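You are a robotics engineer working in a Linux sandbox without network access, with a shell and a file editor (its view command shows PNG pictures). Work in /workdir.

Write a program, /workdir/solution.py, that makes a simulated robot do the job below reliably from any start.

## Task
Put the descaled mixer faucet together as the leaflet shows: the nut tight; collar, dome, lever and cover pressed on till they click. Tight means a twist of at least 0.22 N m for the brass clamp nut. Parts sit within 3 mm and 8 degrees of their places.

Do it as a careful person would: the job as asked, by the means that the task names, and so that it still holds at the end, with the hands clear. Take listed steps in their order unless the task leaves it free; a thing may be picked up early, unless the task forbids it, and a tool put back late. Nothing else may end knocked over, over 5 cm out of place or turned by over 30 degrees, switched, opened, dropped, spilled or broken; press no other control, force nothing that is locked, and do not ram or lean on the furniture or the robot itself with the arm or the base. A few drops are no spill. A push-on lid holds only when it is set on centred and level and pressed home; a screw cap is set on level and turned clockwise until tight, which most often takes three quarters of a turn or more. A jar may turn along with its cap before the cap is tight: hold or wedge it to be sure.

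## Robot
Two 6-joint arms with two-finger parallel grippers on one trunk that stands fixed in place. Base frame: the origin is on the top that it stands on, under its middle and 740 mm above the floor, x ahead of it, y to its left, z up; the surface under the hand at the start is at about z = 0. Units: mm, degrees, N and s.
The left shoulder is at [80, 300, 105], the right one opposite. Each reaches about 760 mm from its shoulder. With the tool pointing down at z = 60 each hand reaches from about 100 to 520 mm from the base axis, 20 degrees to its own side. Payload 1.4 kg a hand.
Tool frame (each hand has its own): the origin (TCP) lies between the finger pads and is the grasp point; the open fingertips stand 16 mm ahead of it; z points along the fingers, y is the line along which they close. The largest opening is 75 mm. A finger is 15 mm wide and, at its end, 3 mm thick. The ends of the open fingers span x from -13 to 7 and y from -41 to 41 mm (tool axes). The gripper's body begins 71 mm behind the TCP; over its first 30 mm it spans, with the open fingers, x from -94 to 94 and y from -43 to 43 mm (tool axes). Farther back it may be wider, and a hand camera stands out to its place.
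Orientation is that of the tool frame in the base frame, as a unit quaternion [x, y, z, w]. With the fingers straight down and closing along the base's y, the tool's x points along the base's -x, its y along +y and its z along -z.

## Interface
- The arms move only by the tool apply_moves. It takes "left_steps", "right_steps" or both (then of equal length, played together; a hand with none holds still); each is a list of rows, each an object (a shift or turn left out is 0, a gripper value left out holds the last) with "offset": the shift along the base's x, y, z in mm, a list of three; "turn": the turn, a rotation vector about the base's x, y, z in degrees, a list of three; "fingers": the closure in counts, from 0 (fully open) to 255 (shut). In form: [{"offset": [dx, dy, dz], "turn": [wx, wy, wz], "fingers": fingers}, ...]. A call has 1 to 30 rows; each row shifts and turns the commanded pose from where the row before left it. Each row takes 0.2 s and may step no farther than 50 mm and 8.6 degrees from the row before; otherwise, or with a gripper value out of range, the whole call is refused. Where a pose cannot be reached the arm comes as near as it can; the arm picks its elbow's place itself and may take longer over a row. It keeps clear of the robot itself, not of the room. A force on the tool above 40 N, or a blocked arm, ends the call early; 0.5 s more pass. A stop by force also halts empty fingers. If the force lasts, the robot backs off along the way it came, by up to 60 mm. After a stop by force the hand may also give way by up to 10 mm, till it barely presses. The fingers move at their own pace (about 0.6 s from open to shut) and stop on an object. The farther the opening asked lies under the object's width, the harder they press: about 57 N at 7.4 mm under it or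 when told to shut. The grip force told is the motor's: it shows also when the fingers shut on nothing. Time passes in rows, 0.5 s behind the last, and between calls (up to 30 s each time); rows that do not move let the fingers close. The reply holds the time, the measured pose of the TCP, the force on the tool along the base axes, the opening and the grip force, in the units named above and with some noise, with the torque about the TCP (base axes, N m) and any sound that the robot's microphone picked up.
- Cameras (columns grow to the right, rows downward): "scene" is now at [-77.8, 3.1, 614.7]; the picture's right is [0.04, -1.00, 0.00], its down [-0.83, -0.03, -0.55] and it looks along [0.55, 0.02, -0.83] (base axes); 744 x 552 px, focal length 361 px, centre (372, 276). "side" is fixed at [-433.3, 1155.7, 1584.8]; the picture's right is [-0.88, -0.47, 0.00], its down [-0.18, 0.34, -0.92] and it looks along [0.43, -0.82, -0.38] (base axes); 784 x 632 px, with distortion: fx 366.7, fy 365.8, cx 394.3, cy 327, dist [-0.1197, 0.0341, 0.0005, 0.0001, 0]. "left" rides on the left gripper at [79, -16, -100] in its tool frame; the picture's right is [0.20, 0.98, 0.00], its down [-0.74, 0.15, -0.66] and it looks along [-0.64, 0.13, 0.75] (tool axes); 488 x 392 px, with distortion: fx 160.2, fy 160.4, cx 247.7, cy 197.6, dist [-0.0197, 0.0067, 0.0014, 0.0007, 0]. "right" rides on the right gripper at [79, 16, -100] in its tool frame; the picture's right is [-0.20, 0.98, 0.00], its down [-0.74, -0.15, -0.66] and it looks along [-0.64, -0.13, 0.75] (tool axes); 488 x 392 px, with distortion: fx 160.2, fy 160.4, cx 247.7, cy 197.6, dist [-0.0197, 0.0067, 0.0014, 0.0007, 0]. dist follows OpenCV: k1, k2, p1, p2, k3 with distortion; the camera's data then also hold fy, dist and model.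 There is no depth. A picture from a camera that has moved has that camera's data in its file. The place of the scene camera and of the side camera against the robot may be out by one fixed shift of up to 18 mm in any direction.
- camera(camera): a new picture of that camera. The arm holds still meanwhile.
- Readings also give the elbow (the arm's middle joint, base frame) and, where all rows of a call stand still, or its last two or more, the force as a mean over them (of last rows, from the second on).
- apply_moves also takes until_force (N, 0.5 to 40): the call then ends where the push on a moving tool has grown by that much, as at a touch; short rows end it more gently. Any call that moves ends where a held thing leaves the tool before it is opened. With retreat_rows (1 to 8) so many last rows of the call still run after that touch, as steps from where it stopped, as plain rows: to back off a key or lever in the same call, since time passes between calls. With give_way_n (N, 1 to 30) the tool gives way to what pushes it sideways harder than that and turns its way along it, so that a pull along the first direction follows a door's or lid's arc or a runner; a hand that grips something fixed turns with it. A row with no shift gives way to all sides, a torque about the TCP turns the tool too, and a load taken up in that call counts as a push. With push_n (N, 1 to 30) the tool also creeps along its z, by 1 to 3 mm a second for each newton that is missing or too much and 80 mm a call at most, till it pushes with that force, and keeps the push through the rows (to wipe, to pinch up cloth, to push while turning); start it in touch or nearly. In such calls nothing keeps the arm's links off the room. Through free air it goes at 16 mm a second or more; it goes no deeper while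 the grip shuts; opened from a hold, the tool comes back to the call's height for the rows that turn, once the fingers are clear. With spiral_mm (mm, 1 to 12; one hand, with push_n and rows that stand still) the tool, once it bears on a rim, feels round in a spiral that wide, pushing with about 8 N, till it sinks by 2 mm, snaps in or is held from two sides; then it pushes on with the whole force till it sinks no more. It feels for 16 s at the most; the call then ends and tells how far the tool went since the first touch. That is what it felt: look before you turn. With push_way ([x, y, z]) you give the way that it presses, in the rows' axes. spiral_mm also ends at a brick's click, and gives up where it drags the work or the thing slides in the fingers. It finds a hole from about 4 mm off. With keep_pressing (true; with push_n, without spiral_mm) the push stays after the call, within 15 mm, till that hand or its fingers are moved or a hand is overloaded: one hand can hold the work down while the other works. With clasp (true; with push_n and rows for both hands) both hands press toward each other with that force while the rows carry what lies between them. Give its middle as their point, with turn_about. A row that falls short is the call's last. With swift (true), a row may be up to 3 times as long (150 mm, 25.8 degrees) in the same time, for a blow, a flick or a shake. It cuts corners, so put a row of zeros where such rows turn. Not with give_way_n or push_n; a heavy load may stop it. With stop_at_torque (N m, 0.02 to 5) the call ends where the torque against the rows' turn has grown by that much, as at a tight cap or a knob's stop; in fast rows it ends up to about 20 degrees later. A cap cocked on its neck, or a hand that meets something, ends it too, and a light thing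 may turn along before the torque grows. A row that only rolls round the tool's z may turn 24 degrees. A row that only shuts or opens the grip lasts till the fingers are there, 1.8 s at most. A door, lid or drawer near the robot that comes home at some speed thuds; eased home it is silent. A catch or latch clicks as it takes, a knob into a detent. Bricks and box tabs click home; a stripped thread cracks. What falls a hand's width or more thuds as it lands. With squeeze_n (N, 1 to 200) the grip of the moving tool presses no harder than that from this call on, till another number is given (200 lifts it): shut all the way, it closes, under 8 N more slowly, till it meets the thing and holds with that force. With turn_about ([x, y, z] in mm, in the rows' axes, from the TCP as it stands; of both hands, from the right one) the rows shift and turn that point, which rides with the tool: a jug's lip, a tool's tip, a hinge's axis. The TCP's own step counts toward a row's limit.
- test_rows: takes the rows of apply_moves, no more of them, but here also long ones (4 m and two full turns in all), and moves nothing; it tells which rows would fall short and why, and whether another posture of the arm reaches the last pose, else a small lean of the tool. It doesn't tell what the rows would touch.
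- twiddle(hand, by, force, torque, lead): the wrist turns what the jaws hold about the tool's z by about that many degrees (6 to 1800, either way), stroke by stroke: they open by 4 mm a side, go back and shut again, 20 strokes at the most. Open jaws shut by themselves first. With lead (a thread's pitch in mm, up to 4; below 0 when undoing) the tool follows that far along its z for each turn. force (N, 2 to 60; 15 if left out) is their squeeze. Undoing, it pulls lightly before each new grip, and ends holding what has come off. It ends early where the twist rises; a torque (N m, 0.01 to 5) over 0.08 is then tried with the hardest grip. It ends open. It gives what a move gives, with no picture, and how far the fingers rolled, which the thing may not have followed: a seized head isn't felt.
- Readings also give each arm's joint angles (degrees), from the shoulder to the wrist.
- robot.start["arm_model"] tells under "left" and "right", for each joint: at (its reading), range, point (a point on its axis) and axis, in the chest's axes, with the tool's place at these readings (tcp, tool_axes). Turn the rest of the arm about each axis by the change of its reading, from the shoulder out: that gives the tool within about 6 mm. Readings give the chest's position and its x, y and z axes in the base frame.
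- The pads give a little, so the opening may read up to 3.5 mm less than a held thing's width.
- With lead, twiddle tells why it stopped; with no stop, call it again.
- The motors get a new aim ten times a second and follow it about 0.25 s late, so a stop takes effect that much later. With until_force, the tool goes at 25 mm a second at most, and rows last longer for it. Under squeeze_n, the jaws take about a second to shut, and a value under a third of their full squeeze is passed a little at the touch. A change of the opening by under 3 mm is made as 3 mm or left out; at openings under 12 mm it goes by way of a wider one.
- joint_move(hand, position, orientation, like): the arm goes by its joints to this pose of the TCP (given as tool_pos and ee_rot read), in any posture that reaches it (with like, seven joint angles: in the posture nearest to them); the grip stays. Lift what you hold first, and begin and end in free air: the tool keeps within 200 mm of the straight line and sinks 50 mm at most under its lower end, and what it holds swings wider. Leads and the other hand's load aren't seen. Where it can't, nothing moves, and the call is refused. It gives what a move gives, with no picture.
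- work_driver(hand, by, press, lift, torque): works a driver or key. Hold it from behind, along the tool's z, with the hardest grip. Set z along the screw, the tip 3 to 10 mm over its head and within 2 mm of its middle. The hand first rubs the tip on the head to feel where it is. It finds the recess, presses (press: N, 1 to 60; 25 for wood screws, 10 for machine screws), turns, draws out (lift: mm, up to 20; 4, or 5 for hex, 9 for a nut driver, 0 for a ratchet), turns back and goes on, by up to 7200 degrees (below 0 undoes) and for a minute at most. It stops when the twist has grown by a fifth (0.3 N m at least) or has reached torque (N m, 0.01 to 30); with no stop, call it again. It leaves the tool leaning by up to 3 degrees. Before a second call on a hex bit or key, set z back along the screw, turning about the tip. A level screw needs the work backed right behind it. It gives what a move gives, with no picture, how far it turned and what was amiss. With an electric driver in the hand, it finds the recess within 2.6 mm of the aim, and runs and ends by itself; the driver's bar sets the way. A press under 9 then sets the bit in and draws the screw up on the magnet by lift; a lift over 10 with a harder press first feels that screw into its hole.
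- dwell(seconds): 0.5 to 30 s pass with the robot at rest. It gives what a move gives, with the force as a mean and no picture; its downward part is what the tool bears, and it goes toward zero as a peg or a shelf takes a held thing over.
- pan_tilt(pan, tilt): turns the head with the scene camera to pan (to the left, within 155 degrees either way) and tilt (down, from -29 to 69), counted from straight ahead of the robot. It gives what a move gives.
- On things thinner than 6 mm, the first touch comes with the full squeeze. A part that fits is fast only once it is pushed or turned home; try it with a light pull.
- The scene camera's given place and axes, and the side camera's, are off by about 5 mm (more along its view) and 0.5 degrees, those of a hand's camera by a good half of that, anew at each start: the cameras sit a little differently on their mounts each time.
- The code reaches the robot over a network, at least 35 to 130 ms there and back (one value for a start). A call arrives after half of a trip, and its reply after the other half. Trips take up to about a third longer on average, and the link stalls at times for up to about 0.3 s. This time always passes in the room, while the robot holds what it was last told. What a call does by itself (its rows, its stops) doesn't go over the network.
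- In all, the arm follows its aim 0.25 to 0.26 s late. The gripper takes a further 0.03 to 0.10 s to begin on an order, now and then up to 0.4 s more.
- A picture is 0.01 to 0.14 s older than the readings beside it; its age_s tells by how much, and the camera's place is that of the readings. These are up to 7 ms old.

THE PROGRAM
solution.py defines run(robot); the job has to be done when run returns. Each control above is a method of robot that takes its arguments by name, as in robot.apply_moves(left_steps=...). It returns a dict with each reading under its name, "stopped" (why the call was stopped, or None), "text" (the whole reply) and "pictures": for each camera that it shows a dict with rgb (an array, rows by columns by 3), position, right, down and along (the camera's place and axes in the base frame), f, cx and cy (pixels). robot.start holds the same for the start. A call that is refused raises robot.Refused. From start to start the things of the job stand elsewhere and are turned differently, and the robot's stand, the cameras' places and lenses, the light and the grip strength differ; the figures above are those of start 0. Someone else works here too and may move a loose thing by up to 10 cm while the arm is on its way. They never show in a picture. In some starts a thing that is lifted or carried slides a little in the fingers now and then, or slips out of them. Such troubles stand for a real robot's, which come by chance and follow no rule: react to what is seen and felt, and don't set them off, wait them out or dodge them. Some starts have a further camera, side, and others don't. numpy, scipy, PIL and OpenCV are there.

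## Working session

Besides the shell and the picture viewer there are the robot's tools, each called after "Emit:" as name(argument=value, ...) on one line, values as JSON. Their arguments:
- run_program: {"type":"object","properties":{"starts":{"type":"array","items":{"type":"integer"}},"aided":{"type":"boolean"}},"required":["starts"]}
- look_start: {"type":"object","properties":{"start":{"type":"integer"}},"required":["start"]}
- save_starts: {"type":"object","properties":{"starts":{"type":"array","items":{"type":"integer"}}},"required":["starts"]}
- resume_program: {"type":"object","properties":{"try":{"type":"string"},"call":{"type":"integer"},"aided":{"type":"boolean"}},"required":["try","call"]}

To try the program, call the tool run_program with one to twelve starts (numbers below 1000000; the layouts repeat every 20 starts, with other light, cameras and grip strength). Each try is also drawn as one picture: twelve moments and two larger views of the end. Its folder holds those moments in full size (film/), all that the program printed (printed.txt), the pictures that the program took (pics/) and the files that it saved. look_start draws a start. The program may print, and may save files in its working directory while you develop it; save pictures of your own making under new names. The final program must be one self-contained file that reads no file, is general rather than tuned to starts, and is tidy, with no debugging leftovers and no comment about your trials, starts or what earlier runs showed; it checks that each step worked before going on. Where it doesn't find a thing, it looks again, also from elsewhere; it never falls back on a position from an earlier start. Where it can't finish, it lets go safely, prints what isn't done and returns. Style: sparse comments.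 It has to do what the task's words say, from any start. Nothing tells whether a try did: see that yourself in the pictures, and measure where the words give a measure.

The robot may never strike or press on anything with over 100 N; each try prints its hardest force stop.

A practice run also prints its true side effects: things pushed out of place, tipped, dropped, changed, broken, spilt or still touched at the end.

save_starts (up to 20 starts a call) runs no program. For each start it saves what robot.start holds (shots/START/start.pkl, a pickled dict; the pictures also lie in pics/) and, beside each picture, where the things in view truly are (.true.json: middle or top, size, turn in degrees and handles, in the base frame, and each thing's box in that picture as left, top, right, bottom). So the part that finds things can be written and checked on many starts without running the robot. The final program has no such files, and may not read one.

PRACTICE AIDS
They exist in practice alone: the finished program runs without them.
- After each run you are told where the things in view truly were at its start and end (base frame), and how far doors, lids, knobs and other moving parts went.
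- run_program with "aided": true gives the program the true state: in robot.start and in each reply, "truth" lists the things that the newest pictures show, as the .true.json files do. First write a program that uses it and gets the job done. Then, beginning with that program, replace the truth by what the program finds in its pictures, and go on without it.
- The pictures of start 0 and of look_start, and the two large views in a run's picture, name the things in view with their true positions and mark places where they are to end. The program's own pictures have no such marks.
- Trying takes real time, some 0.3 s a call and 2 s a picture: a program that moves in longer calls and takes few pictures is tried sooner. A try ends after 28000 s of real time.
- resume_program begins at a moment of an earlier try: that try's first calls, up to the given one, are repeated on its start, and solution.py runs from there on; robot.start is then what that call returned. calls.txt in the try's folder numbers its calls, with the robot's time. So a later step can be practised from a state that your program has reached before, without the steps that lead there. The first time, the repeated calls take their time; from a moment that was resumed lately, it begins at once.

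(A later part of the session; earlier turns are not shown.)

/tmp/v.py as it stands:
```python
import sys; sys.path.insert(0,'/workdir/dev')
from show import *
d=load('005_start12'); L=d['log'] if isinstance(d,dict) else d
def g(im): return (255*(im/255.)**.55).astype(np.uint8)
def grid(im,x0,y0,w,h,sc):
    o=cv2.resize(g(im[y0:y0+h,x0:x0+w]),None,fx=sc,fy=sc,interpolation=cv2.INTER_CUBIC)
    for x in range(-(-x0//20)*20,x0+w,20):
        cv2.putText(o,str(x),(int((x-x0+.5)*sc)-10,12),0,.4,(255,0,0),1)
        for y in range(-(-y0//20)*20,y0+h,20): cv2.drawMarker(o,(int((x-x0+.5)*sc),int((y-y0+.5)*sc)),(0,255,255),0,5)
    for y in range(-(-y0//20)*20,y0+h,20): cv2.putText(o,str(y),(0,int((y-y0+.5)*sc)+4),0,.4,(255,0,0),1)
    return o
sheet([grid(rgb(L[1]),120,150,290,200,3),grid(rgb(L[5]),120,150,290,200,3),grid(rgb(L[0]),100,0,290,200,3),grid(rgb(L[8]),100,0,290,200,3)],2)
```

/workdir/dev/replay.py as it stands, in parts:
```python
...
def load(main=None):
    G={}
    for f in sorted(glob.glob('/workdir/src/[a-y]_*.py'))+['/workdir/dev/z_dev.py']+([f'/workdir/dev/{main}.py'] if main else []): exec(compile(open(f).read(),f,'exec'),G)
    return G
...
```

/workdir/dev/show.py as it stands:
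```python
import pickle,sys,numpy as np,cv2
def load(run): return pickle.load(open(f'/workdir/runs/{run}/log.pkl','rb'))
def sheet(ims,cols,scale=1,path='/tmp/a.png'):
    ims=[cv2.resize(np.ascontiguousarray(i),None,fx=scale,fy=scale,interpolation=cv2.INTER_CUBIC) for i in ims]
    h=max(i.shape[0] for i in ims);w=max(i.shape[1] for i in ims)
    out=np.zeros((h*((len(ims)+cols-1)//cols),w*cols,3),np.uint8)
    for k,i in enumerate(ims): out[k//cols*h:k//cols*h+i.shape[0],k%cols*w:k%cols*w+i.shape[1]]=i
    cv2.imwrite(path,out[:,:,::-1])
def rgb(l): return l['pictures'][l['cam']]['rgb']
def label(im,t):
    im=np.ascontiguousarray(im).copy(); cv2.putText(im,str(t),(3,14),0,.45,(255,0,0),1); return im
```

```bash
cd /workdir; for s in 224 225 226 227 228 229 230 231 232 237 238 239; do echo "== $s"; grep -h "BR on.*released\|released BR\|tamped\|SETBACK\|BLOCKED\|WEDGED" runs/029_start$s/log.txt | sed 's/\[ */[/g; s/  */ /g; s/ \]/]/g' | cut -c1-170 | head -24; done
```

```text
== 224
[142] released BR on [0.1 -0.3 80.8] t0.1 y24.8 TRUE [1 0 80] t0 y22 | body.69 | body.72 #27 met=0.77 fast=0 lean=10.0
[234] released BR on [-0.5 -0.2 125.6] t0.3 y47.5 TRUE [0 0 125] t2 y51 | body.61 | body.60 #40 met=0.72 fast=0 lean=74.3
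[670] BLOCKED leve on [1.5 -1.2 199.6] t0.8 y-2.3
[697] BLOCKED leve on [-0.2 1.1 198.1] t1.5 y-0.1
[773] BLOCKED cove on [0.8 -0.3 213.5] t0.8 y19.5
== 225
[85] BLOCKED WR on [1.4 -2.9 159.2] t0.6 y46.3
[149] released BR on [-0. -0.6 121.2] t11.3 y71.0 TRUE [0 0 113] t12 y66 | body.62 | body.77 #27 met=0.8 fast=0 lean=-139.0
[166] tamped tip=[-0.9 1.5 87.2] swing=-49.0 wanted=-49.0
[230] SETBACK the left hand finds no free way
[235] released BR on [0.1 0.1 80.2] t0.1 y71.0 TRUE [0 1 80] t0 y65 | body.68 | body.73 #28 met=0.85 fast=0 lean=-159.1
[272] BLOCKED spou on [1.1 -0.3 150.6] t10.5 y-55.6
[279] SETBACK the spout slid in the grip
[324] WEDGED spou on [-0.5 -0. 117.2] t0.9 y-54.9
[384] released BR on [1. 1.6 153.9] t27.9 y-0.4 TRUE [2 2 135] t29 y30 | body.58 | body.62 #48 met=0.78 fast=0 lean=-195.1
[387] SETBACK the right hand met something
[392] released BR on [1.1 1.2 153.7] t28.8 y-1.1 TRUE [2 2 135] t29 y30 | body.60 | body.62 #49 met=0.75 fast=0 lean=-196.1
[405] tamped tip=[0.8 -1.5 146.7] swing=55.0 wanted=73.9
[412] released BR on [1.9 2.6 153.6] t35.1 y60.1 TRUE [1 3 132] t35 y32 | body.57 | body.62 #50 met=0.8 fast=0 lean=-192.4
[425] tamped tip=[1.1 0.1 145.1] swing=55.0 wanted=64.3
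[432] released BR on [1.8 2.7 153.6] t35.6 y60.2 TRUE [2 5 131] t36 y32 | body.59 | body.62 #51 met=0.8 fast=0 lean=-193.5
[445] tamped tip=[0.2 -0.8 144.9] swing=55.0 wanted=89.9
[452] released BR on [1.9 2.8 153.5] t36.5 y60.2 TRUE [3 5 131] t37 y32 | body.58 | body.62 #52 met=0.81 fast=0 lean=-193.5
[462] tamped tip=[2.2 3.7 158.9] swing=55.0 wanted=69.8
[469] released BR on [1.9 2.8 153.8] t36.2 y60.4 TRUE [3 5 132] t37 y33 | body.61 | body.61 #53 met=0.8 fast=0 lean=-194.1
[469] SETBACK the black seal ring does not seat
[541] released BR on [1.6 2.7 153.7] t36.3 y60.6 TRUE [3 5 132] t37 y33 | body.60 | body.64 #70 met=0.77 fast=0 lean=-194.4
[554] tamped tip=[-0.4 1.4 144.6] swing=55.0 wanted=75.6
[561] released BR on [2.2 3.1 153.8] t37.7 y60.6 TRUE [3 5 131] t38 y33 | body.59 | body.61 #71 met=0.8 fast=0 lean=-195.5
[574] tamped tip=[0.8 2.4 138.4] swing=55.0 wanted=61.1
== 226
[123] released BR on [0.3 -0.2 80.6] t0.1 y52.2 TRUE [1 0 80] t0 y60 | body.64 | body.77 #21 met=0.82 fast=0 lean=5.5
[220] released BR on [-0.2 -0.2 126.3] t0.3 y34.2 TRUE [0 0 125] t2 y38 | body.60 | body.70 #34 met=0.71 fast=0 lean=41.3
[253] BLOCKED WR on [1.6 -1.9 159.3] t0.3 y51.9
== 227
[129] released BR on [-0.3 0. 150.5] t9.5 y55.5 TRUE [0 0 144] t10 y54 | body.65 | body.67 #24 met=0.75 fast=0 lean=33.4
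[147] tamped tip=[1. -0.1 88.1] swing=-39.3 wanted=-56.6
[159] released BR on [0.1 -0.4 81.] t0.1 y55.5 TRUE [0 -1 80] t0 y50 | body.67 | body.72 #25 met=0.79 fast=0 lean=8.1
[253] released BR on [-0.4 -0.2 126.3] t0.3 y80.4 TRUE [0 0 125] t2 y87 | body.65 | body.66 #38 met=0.73 fast=0 lean=18.8
[750] SETBACK the left hand finds no free way
[801] SETBACK the left hand finds no free way
[838] SETBACK the left hand finds no free way
[875] SETBACK the left hand finds no free way
== 228
[132] released BR on [-0.3 0.3 150.8] t12.1 y32.2 TRUE [0 0 143] t12 y50 | body.65 | body.68 #24 met=0.76 fast=0 lean=38.0
[144] tamped tip=[-3.7 -3.6 161.3] swing=-52.0 wanted=-52.0
[151] released BR on [-0.1 0.4 150.4] t11.4 y-179.4 TRUE [0 0 144] t11 y49 | body.64 | body.70 #25 met=0.82 fast=0 lean=20.6
[163] tamped tip=[-4.9 -7.9 156.4] swing=-55.0 wanted=-82.7
[170] released BR on [-0.9 1. 149.7] t11.1 y-179.7 TRUE [0 0 144] t11 y49 | body.67 | body.68 #26 met=0.79 fast=0 lean=20.4
[181] tamped tip=[-1.6 -3.8 171.9] swing=-55.0 wanted=-56.2
[188] released BR on [0. 0.1 80.3] t0.1 y-179.7 TRUE [0 0 80] t0 y50 | body.69 | body.76 #27 met=0.83 fast=0 lean=76.2
[235] WEDGED spou on [-0.1 0.2 123.7] t0.9 y-55.3
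[286] released BR on [0.2 0.3 154.] t16.4 y-118.8 TRUE [0 0 142] t17 y14 | body.55 | body.45 #40 met=0.81 fast=0 lean=109.1
[299] tamped tip=[2.2 0.5 132.4] swing=19.1 wanted=19.1
[306] released BR on [-0.4 0.1 126.9] t0.2 y-118.7 TRUE [-1 0 125] t2 y15 | body.57 | body.56 #41 met=0.74 fast=0 lean=49.2
[383] BLOCKED coll on [-3.6 -1. 160.4] t2.9 y7.3
[464] SETBACK the cartridge is nowhere to be seen
[515] SETBACK the cartridge is nowhere to be seen
[566] SETBACK the cartridge is nowhere to be seen
[617] SETBACK the cartridge is nowhere to be seen
[668] SETBACK the cartridge is nowhere to be seen
[719] SETBACK the cartridge is nowhere to be seen
[770] SETBACK the cartridge is nowhere to be seen
== 229
[119] released BR on [0.1 -0.1 81.] t0.1 y64.9 TRUE [0 0 80] t0 y59 | body.66 | body.78 #22 met=0.86 fast=0 lean=-2.4
[209] released BR on [0.1 -0.1 154.4] t20.4 y-119.3 TRUE [1 -2 140] t21 y80 | body.60 | body.65 #35 met=0.83 fast=0 lean=51.5
[221] tamped tip=[0.5 0.5 157.7] swing=-38.5 wanted=-38.5
[228] released BR on [-0.5 -0.2 152.9] t13.2 y59.9 TRUE [0 0 143] t13 y79 | body.61 | body.64 #36 met=0.79 fast=0 lean=-213.6
[240] tamped tip=[0.1 0.1 131.3] swing=43.0 wanted=43.0
[247] released BR on [-0.3 -0.6 126.3] t0.4 y59.9 TRUE [0 -1 124] t2 y82 | body.63 | body.69 #37 met=0.8 fast=0 lean=35.9
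[317] BLOCKED coll on [-0.6 -1.9 159.9] t2.3 y26.6
== 230
[136] released BR on [-0.2 0.2 80.3] t0.1 y23.3 TRUE [0 1 80] t0 y21 | body.59 | body.77 #25 met=0.76 fast=0 lean=-65.5
[173] BLOCKED spou on [0. -1.1 150.8] t12.7 y-58.7
[198] WEDGED spou on [-0.4 -0.7 126.8] t2.4 y-55.1
[253] released BR on [-0. -0.2 153.] t16.5 y47.5 TRUE [-1 0 144] t18 y41 | body.48 | body.53 #41 met=0.72 fast=0 lean=1.4
[265] tamped tip=[-3.5 -1.3 157.6] swing=-55.0 wanted=-88.6
[272] released BR on [0. 0. 125.3] t0.0 y47.5 TRUE [-2 1 139] t22 y37 | body.51 | body.58 #42 met=0 fast=0 lean=-104.4
[284] tamped tip=[-3.7 -4.3 159.2] swing=-40.0 wanted=-40
[291] released BR on [0. 0. 125.3] t0.0 y47.5 TRUE [-2 1 139] t23 y37 | body.51 | body.59 #43 met=0 fast=0 lean=-104.4
[304] tamped tip=[0.5 0.6 143.9] swing=40.0 wanted=40
[311] released BR on [-2.7 1.5 154.3] t35.9 y-178.1 TRUE [-5 1 131] t36 y36 | body.47 | body.54 #44 met=0.59 fast=0 lean=-51.5
[324] tamped tip=[-1.1 -0.6 142.5] swing=31.9 wanted=31.9
[331] released BR on [0. 0. 125.3] t0.0 y-178.1 TRUE [-4 1 131] t37 y36 | body.48 | body.53 #45 met=0 fast=0 lean=-103.7
[331] SETBACK the black seal ring does not seat
[369] SETBACK the black seal ring is not where it was
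[428] SETBACK the black seal ring is nowhere to be seen
[487] SETBACK the black seal ring is nowhere to be seen
[546] SETBACK the black seal ring is nowhere to be seen
[605] SETBACK the black seal ring is nowhere to be seen
[660] SETBACK the black seal ring is nowhere to be seen
== 231
[133] released BR on [-0.1 -0.3 80.7] t0.2 y18.8 TRUE [0 0 80] t0 y23 | body.62 | body.79 #24 met=0.83 fast=0 lean=56.8
[174] WEDGED spou on [0.2 1.2 132.5] t2.1 y-55.0
[228] released BR on [-0.4 -0.1 125.8] t0.3 y39.3 TRUE [-1 0 125] t2 y49 | body.58 | body.67 #37 met=0.72 fast=0 lean=97.8
== 232
[97] BLOCKED WR on [2.9 1.9 155.4] t8.1 y18.4
[115] BLOCKED WR on [-5.7 -4.3 160.2] t3.6 y18.4
[180] released BR on [0.2 -0. 80.9] t0.1 y13.8 TRUE [0 1 80] t0 y12 | body.71 | body.71 #34 met=0.78 fast=0 lean=-8.2
[223] WEDGED spou on [0.5 -0.2 137.1] t1.3 y-55.0
[282] released BR on [-0.1 -0.2 126.] t0.2 y40.8 TRUE [0 0 125] t2 y48 | body.62 | body.64 #47 met=0.69 fast=0 lean=69.8
[750] BLOCKED leve on [-0.7 1.9 198.4] t0.6 y-0.1
== 237
[136] released BR on [-0. -0.4 80.5] t0.1 y27.6 TRUE [0 0 80] t0 y28 | body.72 | body.64 #25 met=0.82 fast=0 lean=27.4
[230] released BR on [0.2 0. 151.7] t15.6 y-60.0 TRUE [0 0 143] t16 y56 | body.56 | body.47 #38 met=0.71 fast=0 lean=53.2
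[242] tamped tip=[0.9 -1.4 131.7] swing=-36.8 wanted=-36.8
[249] released BR on [-0.3 -0. 125.2] t0.2 y-60.0 TRUE [0 1 125] t2 y57 | body.64 | body.55 #39 met=0.67 fast=0 lean=82.1
== 238
[144] released BR on [-0.1 0. 80.7] t0.2 y38.5 TRUE [0 0 80] t0 y33 | body.67 | body.75 #26 met=0.82 fast=0 lean=30.4
[189] WEDGED spou on [-2.4 -0.1 154.4] t2.4 y-55.2
[248] released BR on [-0.3 -0.2 126.2] t0.4 y60.0 TRUE [0 0 125] t2 y58 | body.64 | body.70 #39 met=0.7 fast=0 lean=50.2
== 239
[130] released BR on [-0.4 0.3 80.] t0.2 y39.3 TRUE [0 0 80] t0 y33 | body.63 | body.75 #24 met=0.79 fast=0 lean=109.4
[224] released BR on [0.1 -0.1 153.2] t14.9 y-120.0 TRUE [0 0 143] t15 y61 | body.51 | body.59 #37 met=0.76 fast=0 lean=-3.5
[236] tamped tip=[-4.2 -0.7 159.1] swing=55.0 wanted=86.5
[243] released BR on [-0.3 -0.9 153.6] t25.3 y-120.8 TRUE [0 -2 139] t26 y67 | body.50 | body.59 #38 met=0.75 fast=0 lean=52.1
[255] tamped tip=[0.1 -0.2 142.9] swing=-51.3 wanted=-51.3
[262] released BR on [-1.5 -2.8 152.4] t36.1 y-123.3 TRUE [-1 -4 133] t36 y67 | body.47 | body.58 #39 met=0.79 fast=0 lean=51.9
[273] tamped tip=[-1. -0.7 142.1] swing=-24.7 wanted=-24.7
[280] released BR on [-1.4 -3.2 152.1] t36.5 y-123.5 TRUE [-1 -5 131] t37 y67 | body.53 | body.58 #40 met=0.77 fast=0 lean=55.3
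[290] tamped tip=[-0.2 0.6 140.9] swing=-41.4 wanted=-41.4
[297] released BR on [-1.6 -3.4 151.9] t37.8 y-57.3 TRUE [-1 -5 130] t38 y68 | body.50 | body.57 #41 met=0.77 fast=0 lean=56.3
[297] SETBACK the black seal ring does not seat
[369] SETBACK the black seal ring is not where it was
[431] SETBACK the black seal ring is not where it was
[494] SETBACK the black seal ring is nowhere to be seen
[549] SETBACK no grasp suits the black seal ring
[554] SETBACK no grasp suits the black seal ring
[559] SETBACK no grasp suits the black seal ring
```

```bash
cd /workdir; ls runs | head -80 | tr '\n' ' '; echo; cat dev/t23.py; cat dev/v.py; python - <<'E'
import json
d=json.load(open('/workdir/shots/0/pics/000_scene.true.json')) if False else None
E
ls shots/0 shots/0/pics; grep -o '{[^{}]*black seal[^{}]*}' shots/0/pics/*scene.true.json | head -2
```

```text
002_start3 003_start4 004_start0 005_start12 006_start0 006_start10 006_start15 006_start3 006_start5 006_start8 007_start10 008_start0 008_start12 009_start0 009_start3 010_start0 011_start0 011_start4 012_start12 012_start3 012_start5 013_start1 013_start19 013_start5 014_start0 014_start3 014_start4 015_start0 016_start0 016_start3 017_start0 018_start0 018_start3 019_start0 020_start0 021_start0 022_start0 023_start0 024_start0 025_start0 026_start0 026_start1 026_start108 026_start109 026_start110 026_start119 026_start2 026_start3 026_start4 026_start5 026_start6 026_start7 027_start200 027_start201 027_start202 027_start203 027_start204 027_start205 027_start206 027_start207 027_start208 027_start209 027_start210 027_start211 028_start212 028_start213 028_start214 028_start215 028_start216 028_start217 028_start218 028_start219 028_start220 028_start221 028_start222 028_start223 029_start224 029_start225 029_start226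 029_start227 
# t23.py RUN...: seal near the post, per call, around each release
from replay import *
import sys
for run in sys.argv[1:]:
    st,calls=pickle.load(open(f'/workdir/runs/{run}/calls.pkl','rb')); body=None; out=[]; last=None
    for k,(n,kw,r) in enumerate(calls):
        for t in r.get('truth') or []:
            if t['name']=='faucet body': body=np.array(t['centre'][:2])
        if body is None or n!='apply_moves': continue
        s=[(round(t['centre'][2]),t['tilt']) for t in r.get('truth') or [] if t['name']=='black seal ring' and np.linalg.norm(body-t['centre'][:2])<40 and 135<t['centre'][2]<165]
        if s or last: out.append(f"{k+1}:o{r['right_opening']:.0f},z{r['right_tool_pos'][2]:.0f}{s}"); last=s
    print(run,' '.join(out).replace(', ',',')[:520])
import sys,cv2,numpy as np
# v.py run n[:x,y,w,h] ... [-s scale] : contact sheet of overlays
a=sys.argv[1:]; run=a[0]; sc=1; cols=2; ims=[]; i=1; crop=None
while i<len(a):
    if a[i]=='-s': sc=float(a[i+1]); i+=2; continue
    if a[i]=='-c': cols=int(a[i+1]); i+=2; continue
    if a[i]=='-r': run=a[i+1]; i+=2; continue
    if a[i]=='-k': crop=[int(x) for x in a[i+1].split(',')]; i+=2; continue
    im=cv2.imread(f'/workdir/runs/{run}/v{int(a[i]):03d}.jpg'); x,y,w,h=crop or (268,300,440,400)
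    for k in range(im.shape[1]//976):
        c=cv2.resize(im[y:y+h,k*976+x:k*976+x+w],None,fx=sc,fy=sc,interpolation=cv2.INTER_CUBIC); cv2.putText(c,a[i],(3,16),0,.6,(0,0,255),2); ims.append(c)
    i+=1
h=max(i.shape[0] for i in ims);w=max(i.shape[1] for i in ims); out=np.zeros((h*-(-len(ims)//cols),w*min(cols,len(ims)),3),np.uint8)
for k,i in enumerate(ims): out[k//cols*h:k//cols*h+i.shape[0],k%cols*w:k%cols*w+i.shape[1]]=i
cv2.imwrite('/tmp/a.png',out)
shots/0:
pics
start.pkl

shots/0/pics:
000_left.json
000_left.png
000_left.true.json
000_right.json
000_right.png
000_right.true.json
000_scene.json
000_scene.png
000_scene.true.json
000_side.json
000_side.png
000_side.true.json
{"name": "black seal ring", "centre": [440.0, -341.0, 15.0], "size": [53.0, 53.0, 5.0], "yaw": -92.0, "tilt": 0, "foot_top_z": [12.0, 17.0], "box": [526, 223, 552, 244]}
{"name": "black seal ring", "centre": [361.0, -197.0, 15.0], "size": [53.0, 53.0, 5.0], "yaw": -92.0, "tilt": 0, "foot_top_z": [12.0, 17.0], "box": [462, 250, 490, 273]}
```

```bash
cd /workdir; for r in 009_start0 009_start3 010_start0 011_start0 011_start4 012_start12 re_012_start12 re_012_start5; do echo "== $r"; ls runs/$r | tr '\n' ' ' | cut -c1-200; echo; grep -h -i "black\|BR\|seal" runs/$r/log.txt 2>/dev/null | grep -v find | sed 's/\[ */[/g; s/  */ /g; s/ \]/]/g' | cut -c1-200 | head -8; done
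```

```text
== 009_start0
calls.pkl calls.txt film film.png log.txt pics printed.txt solution.py v001.jpg v002.jpg v003.jpg v004.jpg v005.jpg v006.jpg v007.jpg v008.jpg v009.jpg v010.jpg v011.jpg v012.jpg v013.jpg v014.jpg v01

[56/63] approach black seal ring at [436. -341.2 11.6] tilt 0.0 yaw 178.0 TRUE [440. -341. 12.] t0 y178 met blac.91 yell.70 #13
[58/65] approach black seal ring at [435.6 -341.2 11.5] tilt 0.0 yaw 178.0 TRUE [440. -341. 12.] t0 y178 met blac.87 yell.65 #14
[60/67] gripped black seal ring at [435.6 -341.2 11.5] tilt 0.0 yaw 178.0 opening=51.1
[62/69] lifted black seal ring at [436.6 -341.1 72.3] tilt 1.6 yaw 178.0 palm [0.2 -0.1 -0.1][-0. 1.5 0.] TRUE [450. -343. 11.] t2 y166 met blac.06 yell.68 #15 opening=51.0
[65/73] align black seal ring on [-0.9 2.4 169.] tilt 0.8 yaw 77.4 palm [1.3 -0. -0.6][0. -0. -0.] TRUE [-111. 178. 12.] t0 y23 met fauc.74 blac.09 #16
[71/79] align black seal ring on [0.4 -0.8 168.3] tilt 0.4 yaw 78.1 palm [1.2 -0.1 -0.5][-0. -0.3 -0.] TRUE [-111. 178. 12.] t0 y23 met fauc.74 blac.07 #17
[77/85] align black seal ring on [0.8 0.1 163.5] tilt 0.2 yaw 77.9 palm [1.3 -0. -0.6][-0. -0.5 -0.] TRUE [-111. 178. 12.] t0 y23 met fauc.73 blac.15 #18
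[83/91] align black seal ring on [0.1 -1.4 165.] tilt 0.8 yaw 77.8 palm [1.1 -0.1 -0.3][0. -0.8 -0.] TRUE [-111. 178. 12.] t0 y23 met fauc.72 blac.13 #19
== 009_start3
calls.pkl calls.txt film film.png log.txt pics printed.txt solution.py v001.jpg v002.jpg v003.jpg v004.jpg v005.jpg v006.jpg v007.jpg v008.jpg v009.jpg v010.jpg v011.jpg v012.jpg v013.jpg v014.jpg v01

[60/67] approach black seal ring at [427.4 -468.1 11.7] tilt 0.0 yaw -169.0 TRUE [428. -470. 12.] t0 y-169 met blac.82 yell.63 #13
[62/69] approach black seal ring at [427.8 -466.6 11.6] tilt 0.1 yaw -169.0 TRUE [428. -470. 12.] t0 y-169 met blac.81 yell.52 #14
[65/72] gripped black seal ring at [427.8 -466.6 11.6] tilt 0.1 yaw -169.0 opening=51.1
[67/74] lifted black seal ring at [428.3 -466.5 66.5] tilt 2.9 yaw -168.9 palm [-0.9 -0.1 -0.6][0.1 1.9 -0.] TRUE [433. -471. 12.] t0 y-162 met blac.09 yell.58 #15 opening=50.9
[70/78] align black seal ring on [-0.9 -1.6 175.3] tilt 0.7 yaw 73.7 palm [-0.7 -0.2 -0.6][0.1 2. -0.] TRUE [-33. 203. 12.] t0 y16 met fauc.67 blac.08 #16
[76/84] align black seal ring on [-0.2 -0.5 167.7] tilt 0.4 yaw 73.3 palm [-1. -0.1 -0.2][0.1 1.8 -0.] TRUE [-33. 203. 12.] t0 y16 met fauc.67 blac.08 #17
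[82/90] align black seal ring on [-0.7 0.8 162.8] tilt 0.3 yaw 73.4 palm [-1.1 -0.2 -0.2][0.1 1.7 -0.] TRUE [-33. 203. 12.] t0 y16 met fauc.67 blac.14 #18
[88/96] align black seal ring on [-1.3 -0.5 163.5] tilt 0.2 yaw 73.2 palm [-1.2 -0.2 -0.][0.1 1.6 -0.1] TRUE [-33. 203. 12.] t0 y16 met fauc.66 blac.15 #19
== 010_start0
calls.pkl calls.txt film film.png log.txt pics printed.txt solution.py v001.jpg v002.jpg v003.jpg v004.jpg v005.jpg v006.jpg v007.jpg v008.jpg v009.jpg v010.jpg v011.jpg v012.jpg v013.jpg v014.jpg v01

[23] before black at [435.2 -339.9 11.9] tilt 0.0 yaw 178.0 TRUE [440. -341. 12.] t0 y178 met blac.85 yell.57 #5 pad=[0.5 0.9 2.6]
[25] gripped black at [435.1 -340.9 11.9] tilt 0.0 yaw 178.0 palm [0. 0. 0.][0. 0. 0.] TRUE [440. -342. 12.] t0 y177 met yell.62 #6 w=49.5 opening=47.2 f=0.8
[27] lifted black at [433.6 -340.5 31.] tilt 1.5 yaw 178.0 palm [0. 0. 0.][0. 0. 0.] TRUE [441. -342. 12.] t0 y171 met yell.66 #7 opening=49.5
[43] before black at [357.7 -197.2 12.1] tilt 0.1 yaw 178.0 TRUE [361. -197. 12.] t0 y178 met blac.87 fauc.37 yell.53 #8 pad=[1.1 0.2 1.7]
[45] gripped black at [357.4 -197.1 11.9] tilt 0.1 yaw 178.0 palm [0. 0. 0.][0. 0. 0.] TRUE [361. -197. 12.] t0 y177 met yell.56 #9 w=48.5 opening=45.6 f=1.2
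[47] lifted black at [357.4 -197.5 41.5] tilt 0.1 yaw 177.9 palm [0. 0. 0.][0. 0. 0.] TRUE [361. -197. 12.] t0 y177 met yell.64 #10 opening=48.6
[60] before black at [436.4 -341.9 12.2] tilt 0.3 yaw 177.8 TRUE [442. -342. 12.] t0 y171 met blac.89 yell.61 #11 pad=[0.5 -0.4 2.3]
[62] gripped black at [436.5 -341.8 12.2] tilt 0.3 yaw 177.7 palm [0. 0. 0.][0. 0. 0.] TRUE [442. -342. 12.] t0 y172 met yell.65 #12 w=47.5 opening=47.9 f=0.7
== 011_start0
calls.pkl calls.txt ck_0.pkl ck_1.pkl ck_2.pkl ck_3.pkl ck_4.pkl ck_5.pkl film film.png follow.pkl log.txt pics printed.txt solution.py v001.jpg v002.jpg v003.jpg v004.jpg v005.jpg v006.jpg v007.jpg v

[62] approach black at [436.3 -341.2 11.5] tilt 0.0 yaw 178.0 TRUE [440. -341. 12.] t0 y178 met blac.89 yell.72 #13
[66] approach black at [435.8 -341.3 11.5] tilt 0.0 yaw 178.0 TRUE [440. -341. 12.] t0 y178 met blac.89 yell.69 #14
[71] gripped black at [435.8 -341.3 11.5] tilt 0.0 yaw 178.0 opening=5.1
[73] lifted black at [435. -340.1 68.4] tilt 0.9 yaw 177.9 palm [-0.1 -0.3 -0.6][-0.7 0.1 0.3] TRUE [439. -340. 67.] t3 y-179 met blac.86 yell.72 #15 opening=5.1
[77] align black on [-2.3 0.1 171.6] tilt 0.4 yaw 77.2 palm [-0.1 -0.4 -0.4][-1.2 0.1 0.6] TRUE [-2. 0. 170.] t1 y79 met fauc.70 blac.79 #16
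[83] align black on [-0.3 -0.6 168.6] tilt 0.4 yaw 77.5 palm [-0.2 -0.4 -0.3][-1.4 0.1 0.7] TRUE [-0. -1. 167.] t1 y79 met fauc.71 blac.80 #17
[89] align black on [0.1 0.5 161.2] tilt 0.3 yaw 77.6 palm [-0.2 -0.4 -0.2][-1.5 0.1 0.7] TRUE [0. 0. 159.] t1 y79 met fauc.72 blac.76 #18
[93] released black on [-0.1 -0.3 81.2] tilt 0.2 yaw 77.7 TRUE [0. 0. 80.] t0 y79 met fauc.69 blac.81 #19
== 011_start4
calls.pkl calls.txt ck_0.pkl ck_1.pkl ck_2.pkl ck_3.pkl ck_4.pkl ck_5.pkl film film.png follow.pkl log.txt pics printed.txt solution.py v001.jpg v002.jpg v003.jpg v004.jpg v005.jpg v006.jpg v007.jpg v

[62] approach black at [445.9 -391.6 11.6] tilt 0.0 yaw 180.0 TRUE [448. -392. 12.] t0 y-180 met blac.90 yell.75 #13
[64] approach black at [445.6 -391.4 11.6] tilt 0.0 yaw 180.0 TRUE [448. -392. 12.] t0 y-180 met blac.87 yell.73 #14
[69] gripped black at [445.6 -391.4 11.6] tilt 0.0 yaw 180.0 opening=4.6
[71] lifted black at [446.7 -390.5 68.5] tilt 1.2 yaw 179.8 palm [-0.3 -0.2 0.4][0.2 0.4 -0.1] TRUE [449. -391. 68.] t1 y-173 met blac.92 yell.76 #15 opening=4.6
[75] align black on [-2.4 -0.2 169.2] tilt 1.0 yaw 45.6 palm [-0.5 -0.2 0.8][0.2 0.4 -0.1] TRUE [-1. 0. 169.] t1 y52 met fauc.68 blac.81 #16
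[81] align black on [1.4 -0.9 166.9] tilt 0.2 yaw 45.5 palm [-0.4 -0.2 0.8][0.3 0.5 -0.1] TRUE [2. -0. 167.] t1 y52 met fauc.70 blac.78 #17
[86] align black on [0.1 0.2 162.3] tilt 0.3 yaw 45.6 palm [-0.4 -0.2 0.7][0.4 0.6 -0.1] TRUE [1. 1. 161.] t1 y52 met fauc.73 blac.77 #18
[90] released black on [0.1 -0.1 80.6] tilt 0.2 yaw 45.6 TRUE [1. -0. 80.] t0 y47 met fauc.67 blac.73 #19
== 012_start12
calls.pkl calls.txt film film.png log.txt pics printed.txt solution.py v001.jpg v002.jpg v003.jpg v004.jpg v005.jpg v006.jpg v007.jpg v008.jpg 

[14] tray | body.00 yell.73(5,4,0,1) WR.93(6,7,0) BR.92(5,4,-1) BR.86(8,6,-1) WR.90(8,4,-1) coll.69(3,0,3) cart.59(5,2,0,96) nut.74(7,2,0) #3 joints=[-0.1 0.2 0.1 -0.8 0.3 0.9]
[18] tray | body.79(-1,-5,0,2) yell.68(2,0,0,1) WR.84(6,4,-2) BR.73(5,2,-3) BR.82(8,2,-4) WR.83(7,1,-1) coll.68(2,-2,1) cart.45(4,-1,1,97) nut.62(5,-1,0) #4 joints=[-0.2 -0.2 0.3 -0.6 0.6 0.7]
[22] tray | body.75(-1,-2,0,2) yell.72(3,1,0,1) WR.85(4,3,1) BR.88(3,1,-1) BR.87(7,2,-2) WR.89(7,1,0) coll.66(3,-2,1) cart.58(4,-1,1,97) nut.78(5,-1,0) #5 joints=[-0.4 -0.3 0.4 -0.8 0.4 0.5]
== re_012_start12
calls.pkl log.txt v001.jpg v002.jpg v003.jpg v004.jpg v005.jpg v006.jpg v007.jpg v008.jpg 

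[14] tray | body.00 yell.73(5,4,0,1) WR.93(6,7,0) BR.92(5,4,-1) BR.86(8,6,-1) WR.90(8,4,-1) coll.69(3,0,3) cart.59(5,2,0,96) nut.74(7,2,0) #3 joints=[-0.1 0.2 0.1 -0.8 0.3 0.9]
[18] tray | body.79(-1,-5,0,2) yell.68(2,0,0,1) WR.84(6,4,-2) BR.73(5,2,-3) BR.82(8,2,-4) WR.83(7,1,-1) coll.68(2,-2,1) cart.45(4,-1,1,97) nut.62(5,-1,0) #4 joints=[-0.2 -0.2 0.3 -0.6 0.6 0.7]
[22] tray | body.75(-1,-2,0,2) yell.72(3,1,0,1) WR.85(4,3,1) BR.88(3,1,-1) BR.87(7,2,-2) WR.89(7,1,0) coll.66(3,-2,1) cart.58(4,-1,1,97) nut.78(5,-1,0) #5 joints=[-0.4 -0.3 0.4 -0.8 0.4 0.5]
== re_012_start5
calls.pkl log.txt v001.jpg v002.jpg v003.jpg v004.jpg v005.jpg v006.jpg v007.jpg v008.jpg 

[14] tray | body.74(5,-3,0,-2) yell.66(-3,-3,0,-2) WR.91(1,-5,0) BR.80(-4,-6,-1) BR.78(-1,-4,-1) WR.87(-3,-4,-1) coll.66(-2,-3,2) cart.43(-4,-2,0,102) nut.67(-5,-1,0) #3 joints=[-1.2 0.1 0.9 0.9 0.3 1
[18] tray | body.65(4,-4,0,-2) yell.64(-5,-4,0,-2) WR.90(-1,-7,1) BR.87(-5,-8,-2) BR.76(-2,-5,-1) WR.87(-5,-5,0) coll.62(-3,-3,1) nut.44(-6,-2,0) #4 joints=[-1.2 -0.4 1. 1.2 0.5 1.5]
[22] tray | body.71(4,-6,0,-2) yell.66(-6,-5,0,-2) WR.88(-2,-8,1) BR.81(-6,-9,-2) BR.90(-3,-6,-1) WR.87(-6,-6,0) coll.61(-4,-4,1) cart.51(-6,-3,1,97) nut.72(-7,-3,0) #5 joints=[-1.4 -0.7 1.1 1.4 0.6 1
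```

```bash
cd /workdir; cat dev/replay.py; python - <<'E'
import pickle
st,calls=pickle.load(open('/workdir/runs/029_start230/calls.pkl','rb'))
for k in range(228,256):
    n,kw,r=calls[k]
    s=[(t['centre'],t['size'],t['tilt'],t['yaw'],t['foot_top_z']) for t in r.get('truth') or [] if t['name']=='black seal ring' and t['centre'][2]>130]
    b=[t['centre'][:2] for t in r.get('truth') or [] if t['name']=='faucet body']
    print(k+1,n,r.get('right_opening'),r.get('right_ft_force'),s,b)
E
```

```text
"""replay.py RUN MAIN: runs the current sources open-loop on the recorded replies of a run."""
import sys,glob,os,pickle,cv2,numpy as np
class Replay:
    class Refused(Exception): pass
    def __init__(s,run): s.start,s.calls=pickle.load(open(f'/workdir/runs/{run}/calls.pkl','rb')); s.k=0
    def __getattr__(s,name):
        kind=lambda n,kw:(n,'fingers' in str(kw),tuple(k for k in kw if 'steps' in k),kw.get('camera'))
        def call(**kw):
            if name=='test_rows':
                if s.calls[s.k][0]!=name: return {'text':'every row is in reach'}
            else:
                while s.calls[s.k][0]=='test_rows': s.k+=1
                want=kind(name,kw)
                if kind(*s.calls[s.k][:2])!=want:
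                    if name=='apply_moves' and not want[1]: return s.last
                    while kind(*s.calls[s.k][:2])!=want: s.k+=1
            n,_,r=s.calls[s.k]; s.k+=1
            r=dict(r,pictures={c:dict(p,rgb=cv2.imdecode(p['rgb'],1)) for c,p in r.get('pictures',{}).items()})
            if 'left_tool_pos' in r: s.last=r
            return r
        return call
def load(main=None):
    G={}
    for f in sorted(glob.glob('/workdir/src/[a-y]_*.py'))+['/workdir/dev/z_dev.py']+([f'/workdir/dev/{main}.py'] if main else []): exec(compile(open(f).read(),f,'exec'),G)
    return G
if __name__=='__main__':
    for run in sys.argv[2:]:
        G=load(sys.argv[1]); d=f'/workdir/runs/re_{run}'; os.makedirs(d,exist_ok=True); os.chdir(d); G['run'](Replay(run))
229 camera None None [] [[376.0, -4.0]]
230 test_rows None None [] [[376.0, -4.0]]
231 apply_moves 4.7 [-8.3, -6.7, -7.9] [([381.0, -5.0, 172.0], [53.0, 53.0, 5.0], 0, -45.0, [170.0, 175.0])] [[376.0, -4.0]]
232 camera None None [([381.0, -5.0, 172.0], [53.0, 53.0, 5.0], 0, -45.0, [170.0, 175.0])] [[376.0, -4.0]]
233 camera None None [([381.0, -5.0, 173.0], [53.0, 53.0, 5.0], 0, -45.0, [170.0, 175.0])] [[376.0, -4.0]]
234 apply_moves 4.7 [7.5, 4.8, 5.5] [([380.0, -5.0, 169.0], [53.0, 53.0, 5.0], 0, -45.0, [166.0, 172.0])] [[376.0, -4.0]]
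235 apply_moves 4.7 [9.0, 5.1, 4.5] [([377.0, -7.0, 173.0], [53.0, 53.0, 5.0], 0, -46.0, [170.0, 175.0])] [[376.0, -4.0]]
236 apply_moves 4.7 [-6.5, -4.2, -4.2] [([380.0, -5.0, 176.0], [53.0, 53.0, 5.0], 1, -45.0, [173.0, 179.0])] [[376.0, -4.0]]
237 apply_moves 4.7 [8.9, 7.4, 5.2] [([379.0, -5.0, 170.0], [53.0, 53.0, 5.0], 1, -45.0, [167.0, 173.0])] [[376.0, -4.0]]
238 apply_moves 4.7 [9.2, 5.8, 5.6] [([378.0, -6.0, 168.0], [53.0, 53.0, 5.0], 1, -45.0, [165.0, 170.0])] [[376.0, -4.0]]
239 camera None None [([378.0, -6.0, 168.0], [53.0, 53.0, 5.0], 1, -45.0, [165.0, 170.0])] [[376.0, -4.0]]
240 camera None None [([378.0, -6.0, 168.0], [53.0, 53.0, 5.0], 1, -45.0, [165.0, 170.0])] [[376.0, -4.0]]
241 apply_moves 4.7 [9.2, 6.0, 6.2] [([377.0, -3.0, 168.0], [53.0, 53.0, 5.0], 0, -46.0, [165.0, 171.0])] [[376.0, -4.0]]
242 apply_moves 4.7 [-5.2, -4.0, -4.5] [([376.0, -3.0, 168.0], [53.0, 53.0, 5.0], 0, -46.0, [165.0, 170.0])] [[376.0, -4.0]]
243 apply_moves 4.7 [-7.4, -6.9, -6.8] [([375.0, -5.0, 168.0], [53.0, 53.0, 5.0], 0, -46.0, [165.0, 170.0])] [[376.0, -4.0]]
244 apply_moves 4.7 [-4.9, -3.7, -2.2] [([377.0, -2.0, 169.0], [53.0, 53.0, 5.0], 1, -46.0, [166.0, 171.0])] [[376.0, -4.0]]
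245 test_rows None None [([377.0, -2.0, 169.0], [53.0, 53.0, 5.0], 1, -46.0, [166.0, 171.0])] [[376.0, -4.0]]
246 apply_moves 4.7 [-5.4, -7.1, -6.3] [([374.0, -1.0, 168.0], [53.0, 53.0, 5.0], 7, -46.0, [163.0, 174.0])] [[376.0, -4.0]]
247 apply_moves 4.7 [-5.5, -5.6, -3.9] [([375.0, -2.0, 168.0], [53.0, 53.0, 5.0], 7, -46.0, [163.0, 174.0])] [[376.0, -4.0]]
248 apply_moves 4.7 [6.6, 7.6, 5.2] [([377.0, -3.0, 162.0], [53.0, 53.0, 5.0], 8, -46.0, [156.0, 168.0])] [[376.0, -4.0]]
249 apply_moves 18.6 [5.4, 6.4, 4.4] [([377.0, -4.0, 155.0], [53.0, 53.0, 5.0], 18, -44.0, [144.0, 165.0])] [[376.0, -4.0]]
250 apply_moves 18.6 [-8.0, -5.7, -6.1] [([377.0, -4.0, 155.0], [53.0, 53.0, 5.0], 18, -44.0, [144.0, 165.0])] [[376.0, -4.0]]
251 apply_moves 74.7 [-6.4, -6.5, -6.8] [([377.0, -4.0, 155.0], [53.0, 53.0, 5.0], 18, -44.0, [144.0, 165.0])] [[376.0, -4.0]]
252 camera None None [([377.0, -4.0, 155.0], [53.0, 53.0, 5.0], 18, -44.0, [144.0, 165.0])] [[376.0, -4.0]]
253 camera None None [([377.0, -4.0, 155.0], [53.0, 53.0, 5.0], 18, -44.0, [144.0, 165.0])] [[376.0, -4.0]]
254 test_rows None None [([377.0, -4.0, 155.0], [53.0, 53.0, 5.0], 18, -44.0, [144.0, 165.0])] [[376.0, -4.0]]
255 test_rows None None [([377.0, -4.0, 155.0], [53.0, 53.0, 5.0], 18, -44.0, [144.0, 165.0])] [[376.0, -4.0]]
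256 apply_moves 74.7 [2.8, 1.1, 0.0] [([377.0, -4.0, 155.0], [53.0, 53.0, 5.0], 18, -44.0, [144.0, 165.0])] [[376.0, -4.0]]
```

```bash
cd /workdir; grep -h "gripped\|lifted" runs/010_start0/log.txt | sed 's/\[ */[/g; s/  */ /g; s/ \]/]/g' | cut -c1-220; grep -h -i "gripped black\|lifted black" runs/01[0-1]_*/log.txt | wc -l; python - <<'E'
import pickle,cv2,numpy as np
st,calls=pickle.load(open('/workdir/runs/010_start0/calls.pkl','rb'))
ims=[]
for k,(n,kw,r) in enumerate(calls):
    if n=='camera' and r['right_opening']<50 if 'right_opening' in r else (n=='camera' and k>0 and calls[k-1][2].get('right_opening',75)<49):
        p=r['pictures'].get('right')
        if p is None: continue
        im=p['rgb']; im=cv2.imdecode(im,1) if im.ndim<3 else im
        im=im[::-1,::-1,::-1]; print(k,calls[k-1][2].get('right_opening'))
        ims.append(cv2.resize(im[150:270,170:320],None,fx=4,fy=4,interpolation=cv2.INTER_CUBIC))
print(len(ims))
ims=ims[-6:]
while len(ims)%2: ims.append(0*ims[0])
cv2.imwrite('/tmp/a.png',np.vstack([np.hstack(ims[i:i+2]) for i in range(0,len(ims),2)]))
E
```

```text
[25] gripped black at [435.1 -340.9 11.9] tilt 0.0 yaw 178.0 palm [0. 0. 0.][0. 0. 0.] TRUE [440. -342. 12.] t0 y177 met yell.62 #6 w=49.5 opening=47.2 f=0.8
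[27] lifted black at [433.6 -340.5 31.] tilt 1.5 yaw 178.0 palm [0. 0. 0.][0. 0. 0.] TRUE [441. -342. 12.] t0 y171 met yell.66 #7 opening=49.5
[45] gripped black at [357.4 -197.1 11.9] tilt 0.1 yaw 178.0 palm [0. 0. 0.][0. 0. 0.] TRUE [361. -197. 12.] t0 y177 met yell.56 #9 w=48.5 opening=45.6 f=1.2
[47] lifted black at [357.4 -197.5 41.5] tilt 0.1 yaw 177.9 palm [0. 0. 0.][0. 0. 0.] TRUE [361. -197. 12.] t0 y177 met yell.64 #10 opening=48.6
[62] gripped black at [436.5 -341.8 12.2] tilt 0.3 yaw 177.7 palm [0. 0. 0.][0. 0. 0.] TRUE [442. -342. 12.] t0 y172 met yell.65 #12 w=47.5 opening=47.9 f=0.7
[64] lifted black at [435.6 -341.8 37.2] tilt 0.8 yaw 177.7 palm [0. 0. 0.][0. 0. 0.] TRUE [444. -342. 12.] t0 y176 met yell.68 #13 opening=47.5
[78] gripped black at [357.2 -196.9 12.2] tilt 0.2 yaw 177.8 palm [0. 0. -0.][0. 0. 0.] TRUE [361. -197. 12.] t0 y177 met yell.58 #15 w=46 opening=46.0 f=1.5
[80] lifted black at [357.2 -197.2 40.9] tilt 0.2 yaw 177.6 palm [0. 0. -0.][0. 0. 0.] TRUE [361. -197. 12.] t0 y177 met yell.65 #16 opening=45.6
[99] gripped black at [437.7 -343.7 12.6] tilt 0.5 yaw 177.8 palm [0. -0. 0.][0. 0. 0.] TRUE [444. -344. 12.] t0 y176 met yell.64 #18 w=44 opening=43.9 f=1.6
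[101] lifted black at [436.5 -343. 42.6] tilt 0.4 yaw 177.8 palm [0. -0. 0.][0. 0. 0.] TRUE [445. -344. 12.] t0 y174 met yell.64 #19 opening=43.6
18
24 47.2
44 45.6
46 48.6
61 47.9
63 47.5
77 46.0
79 45.6
98 43.9
100 43.6
9
```

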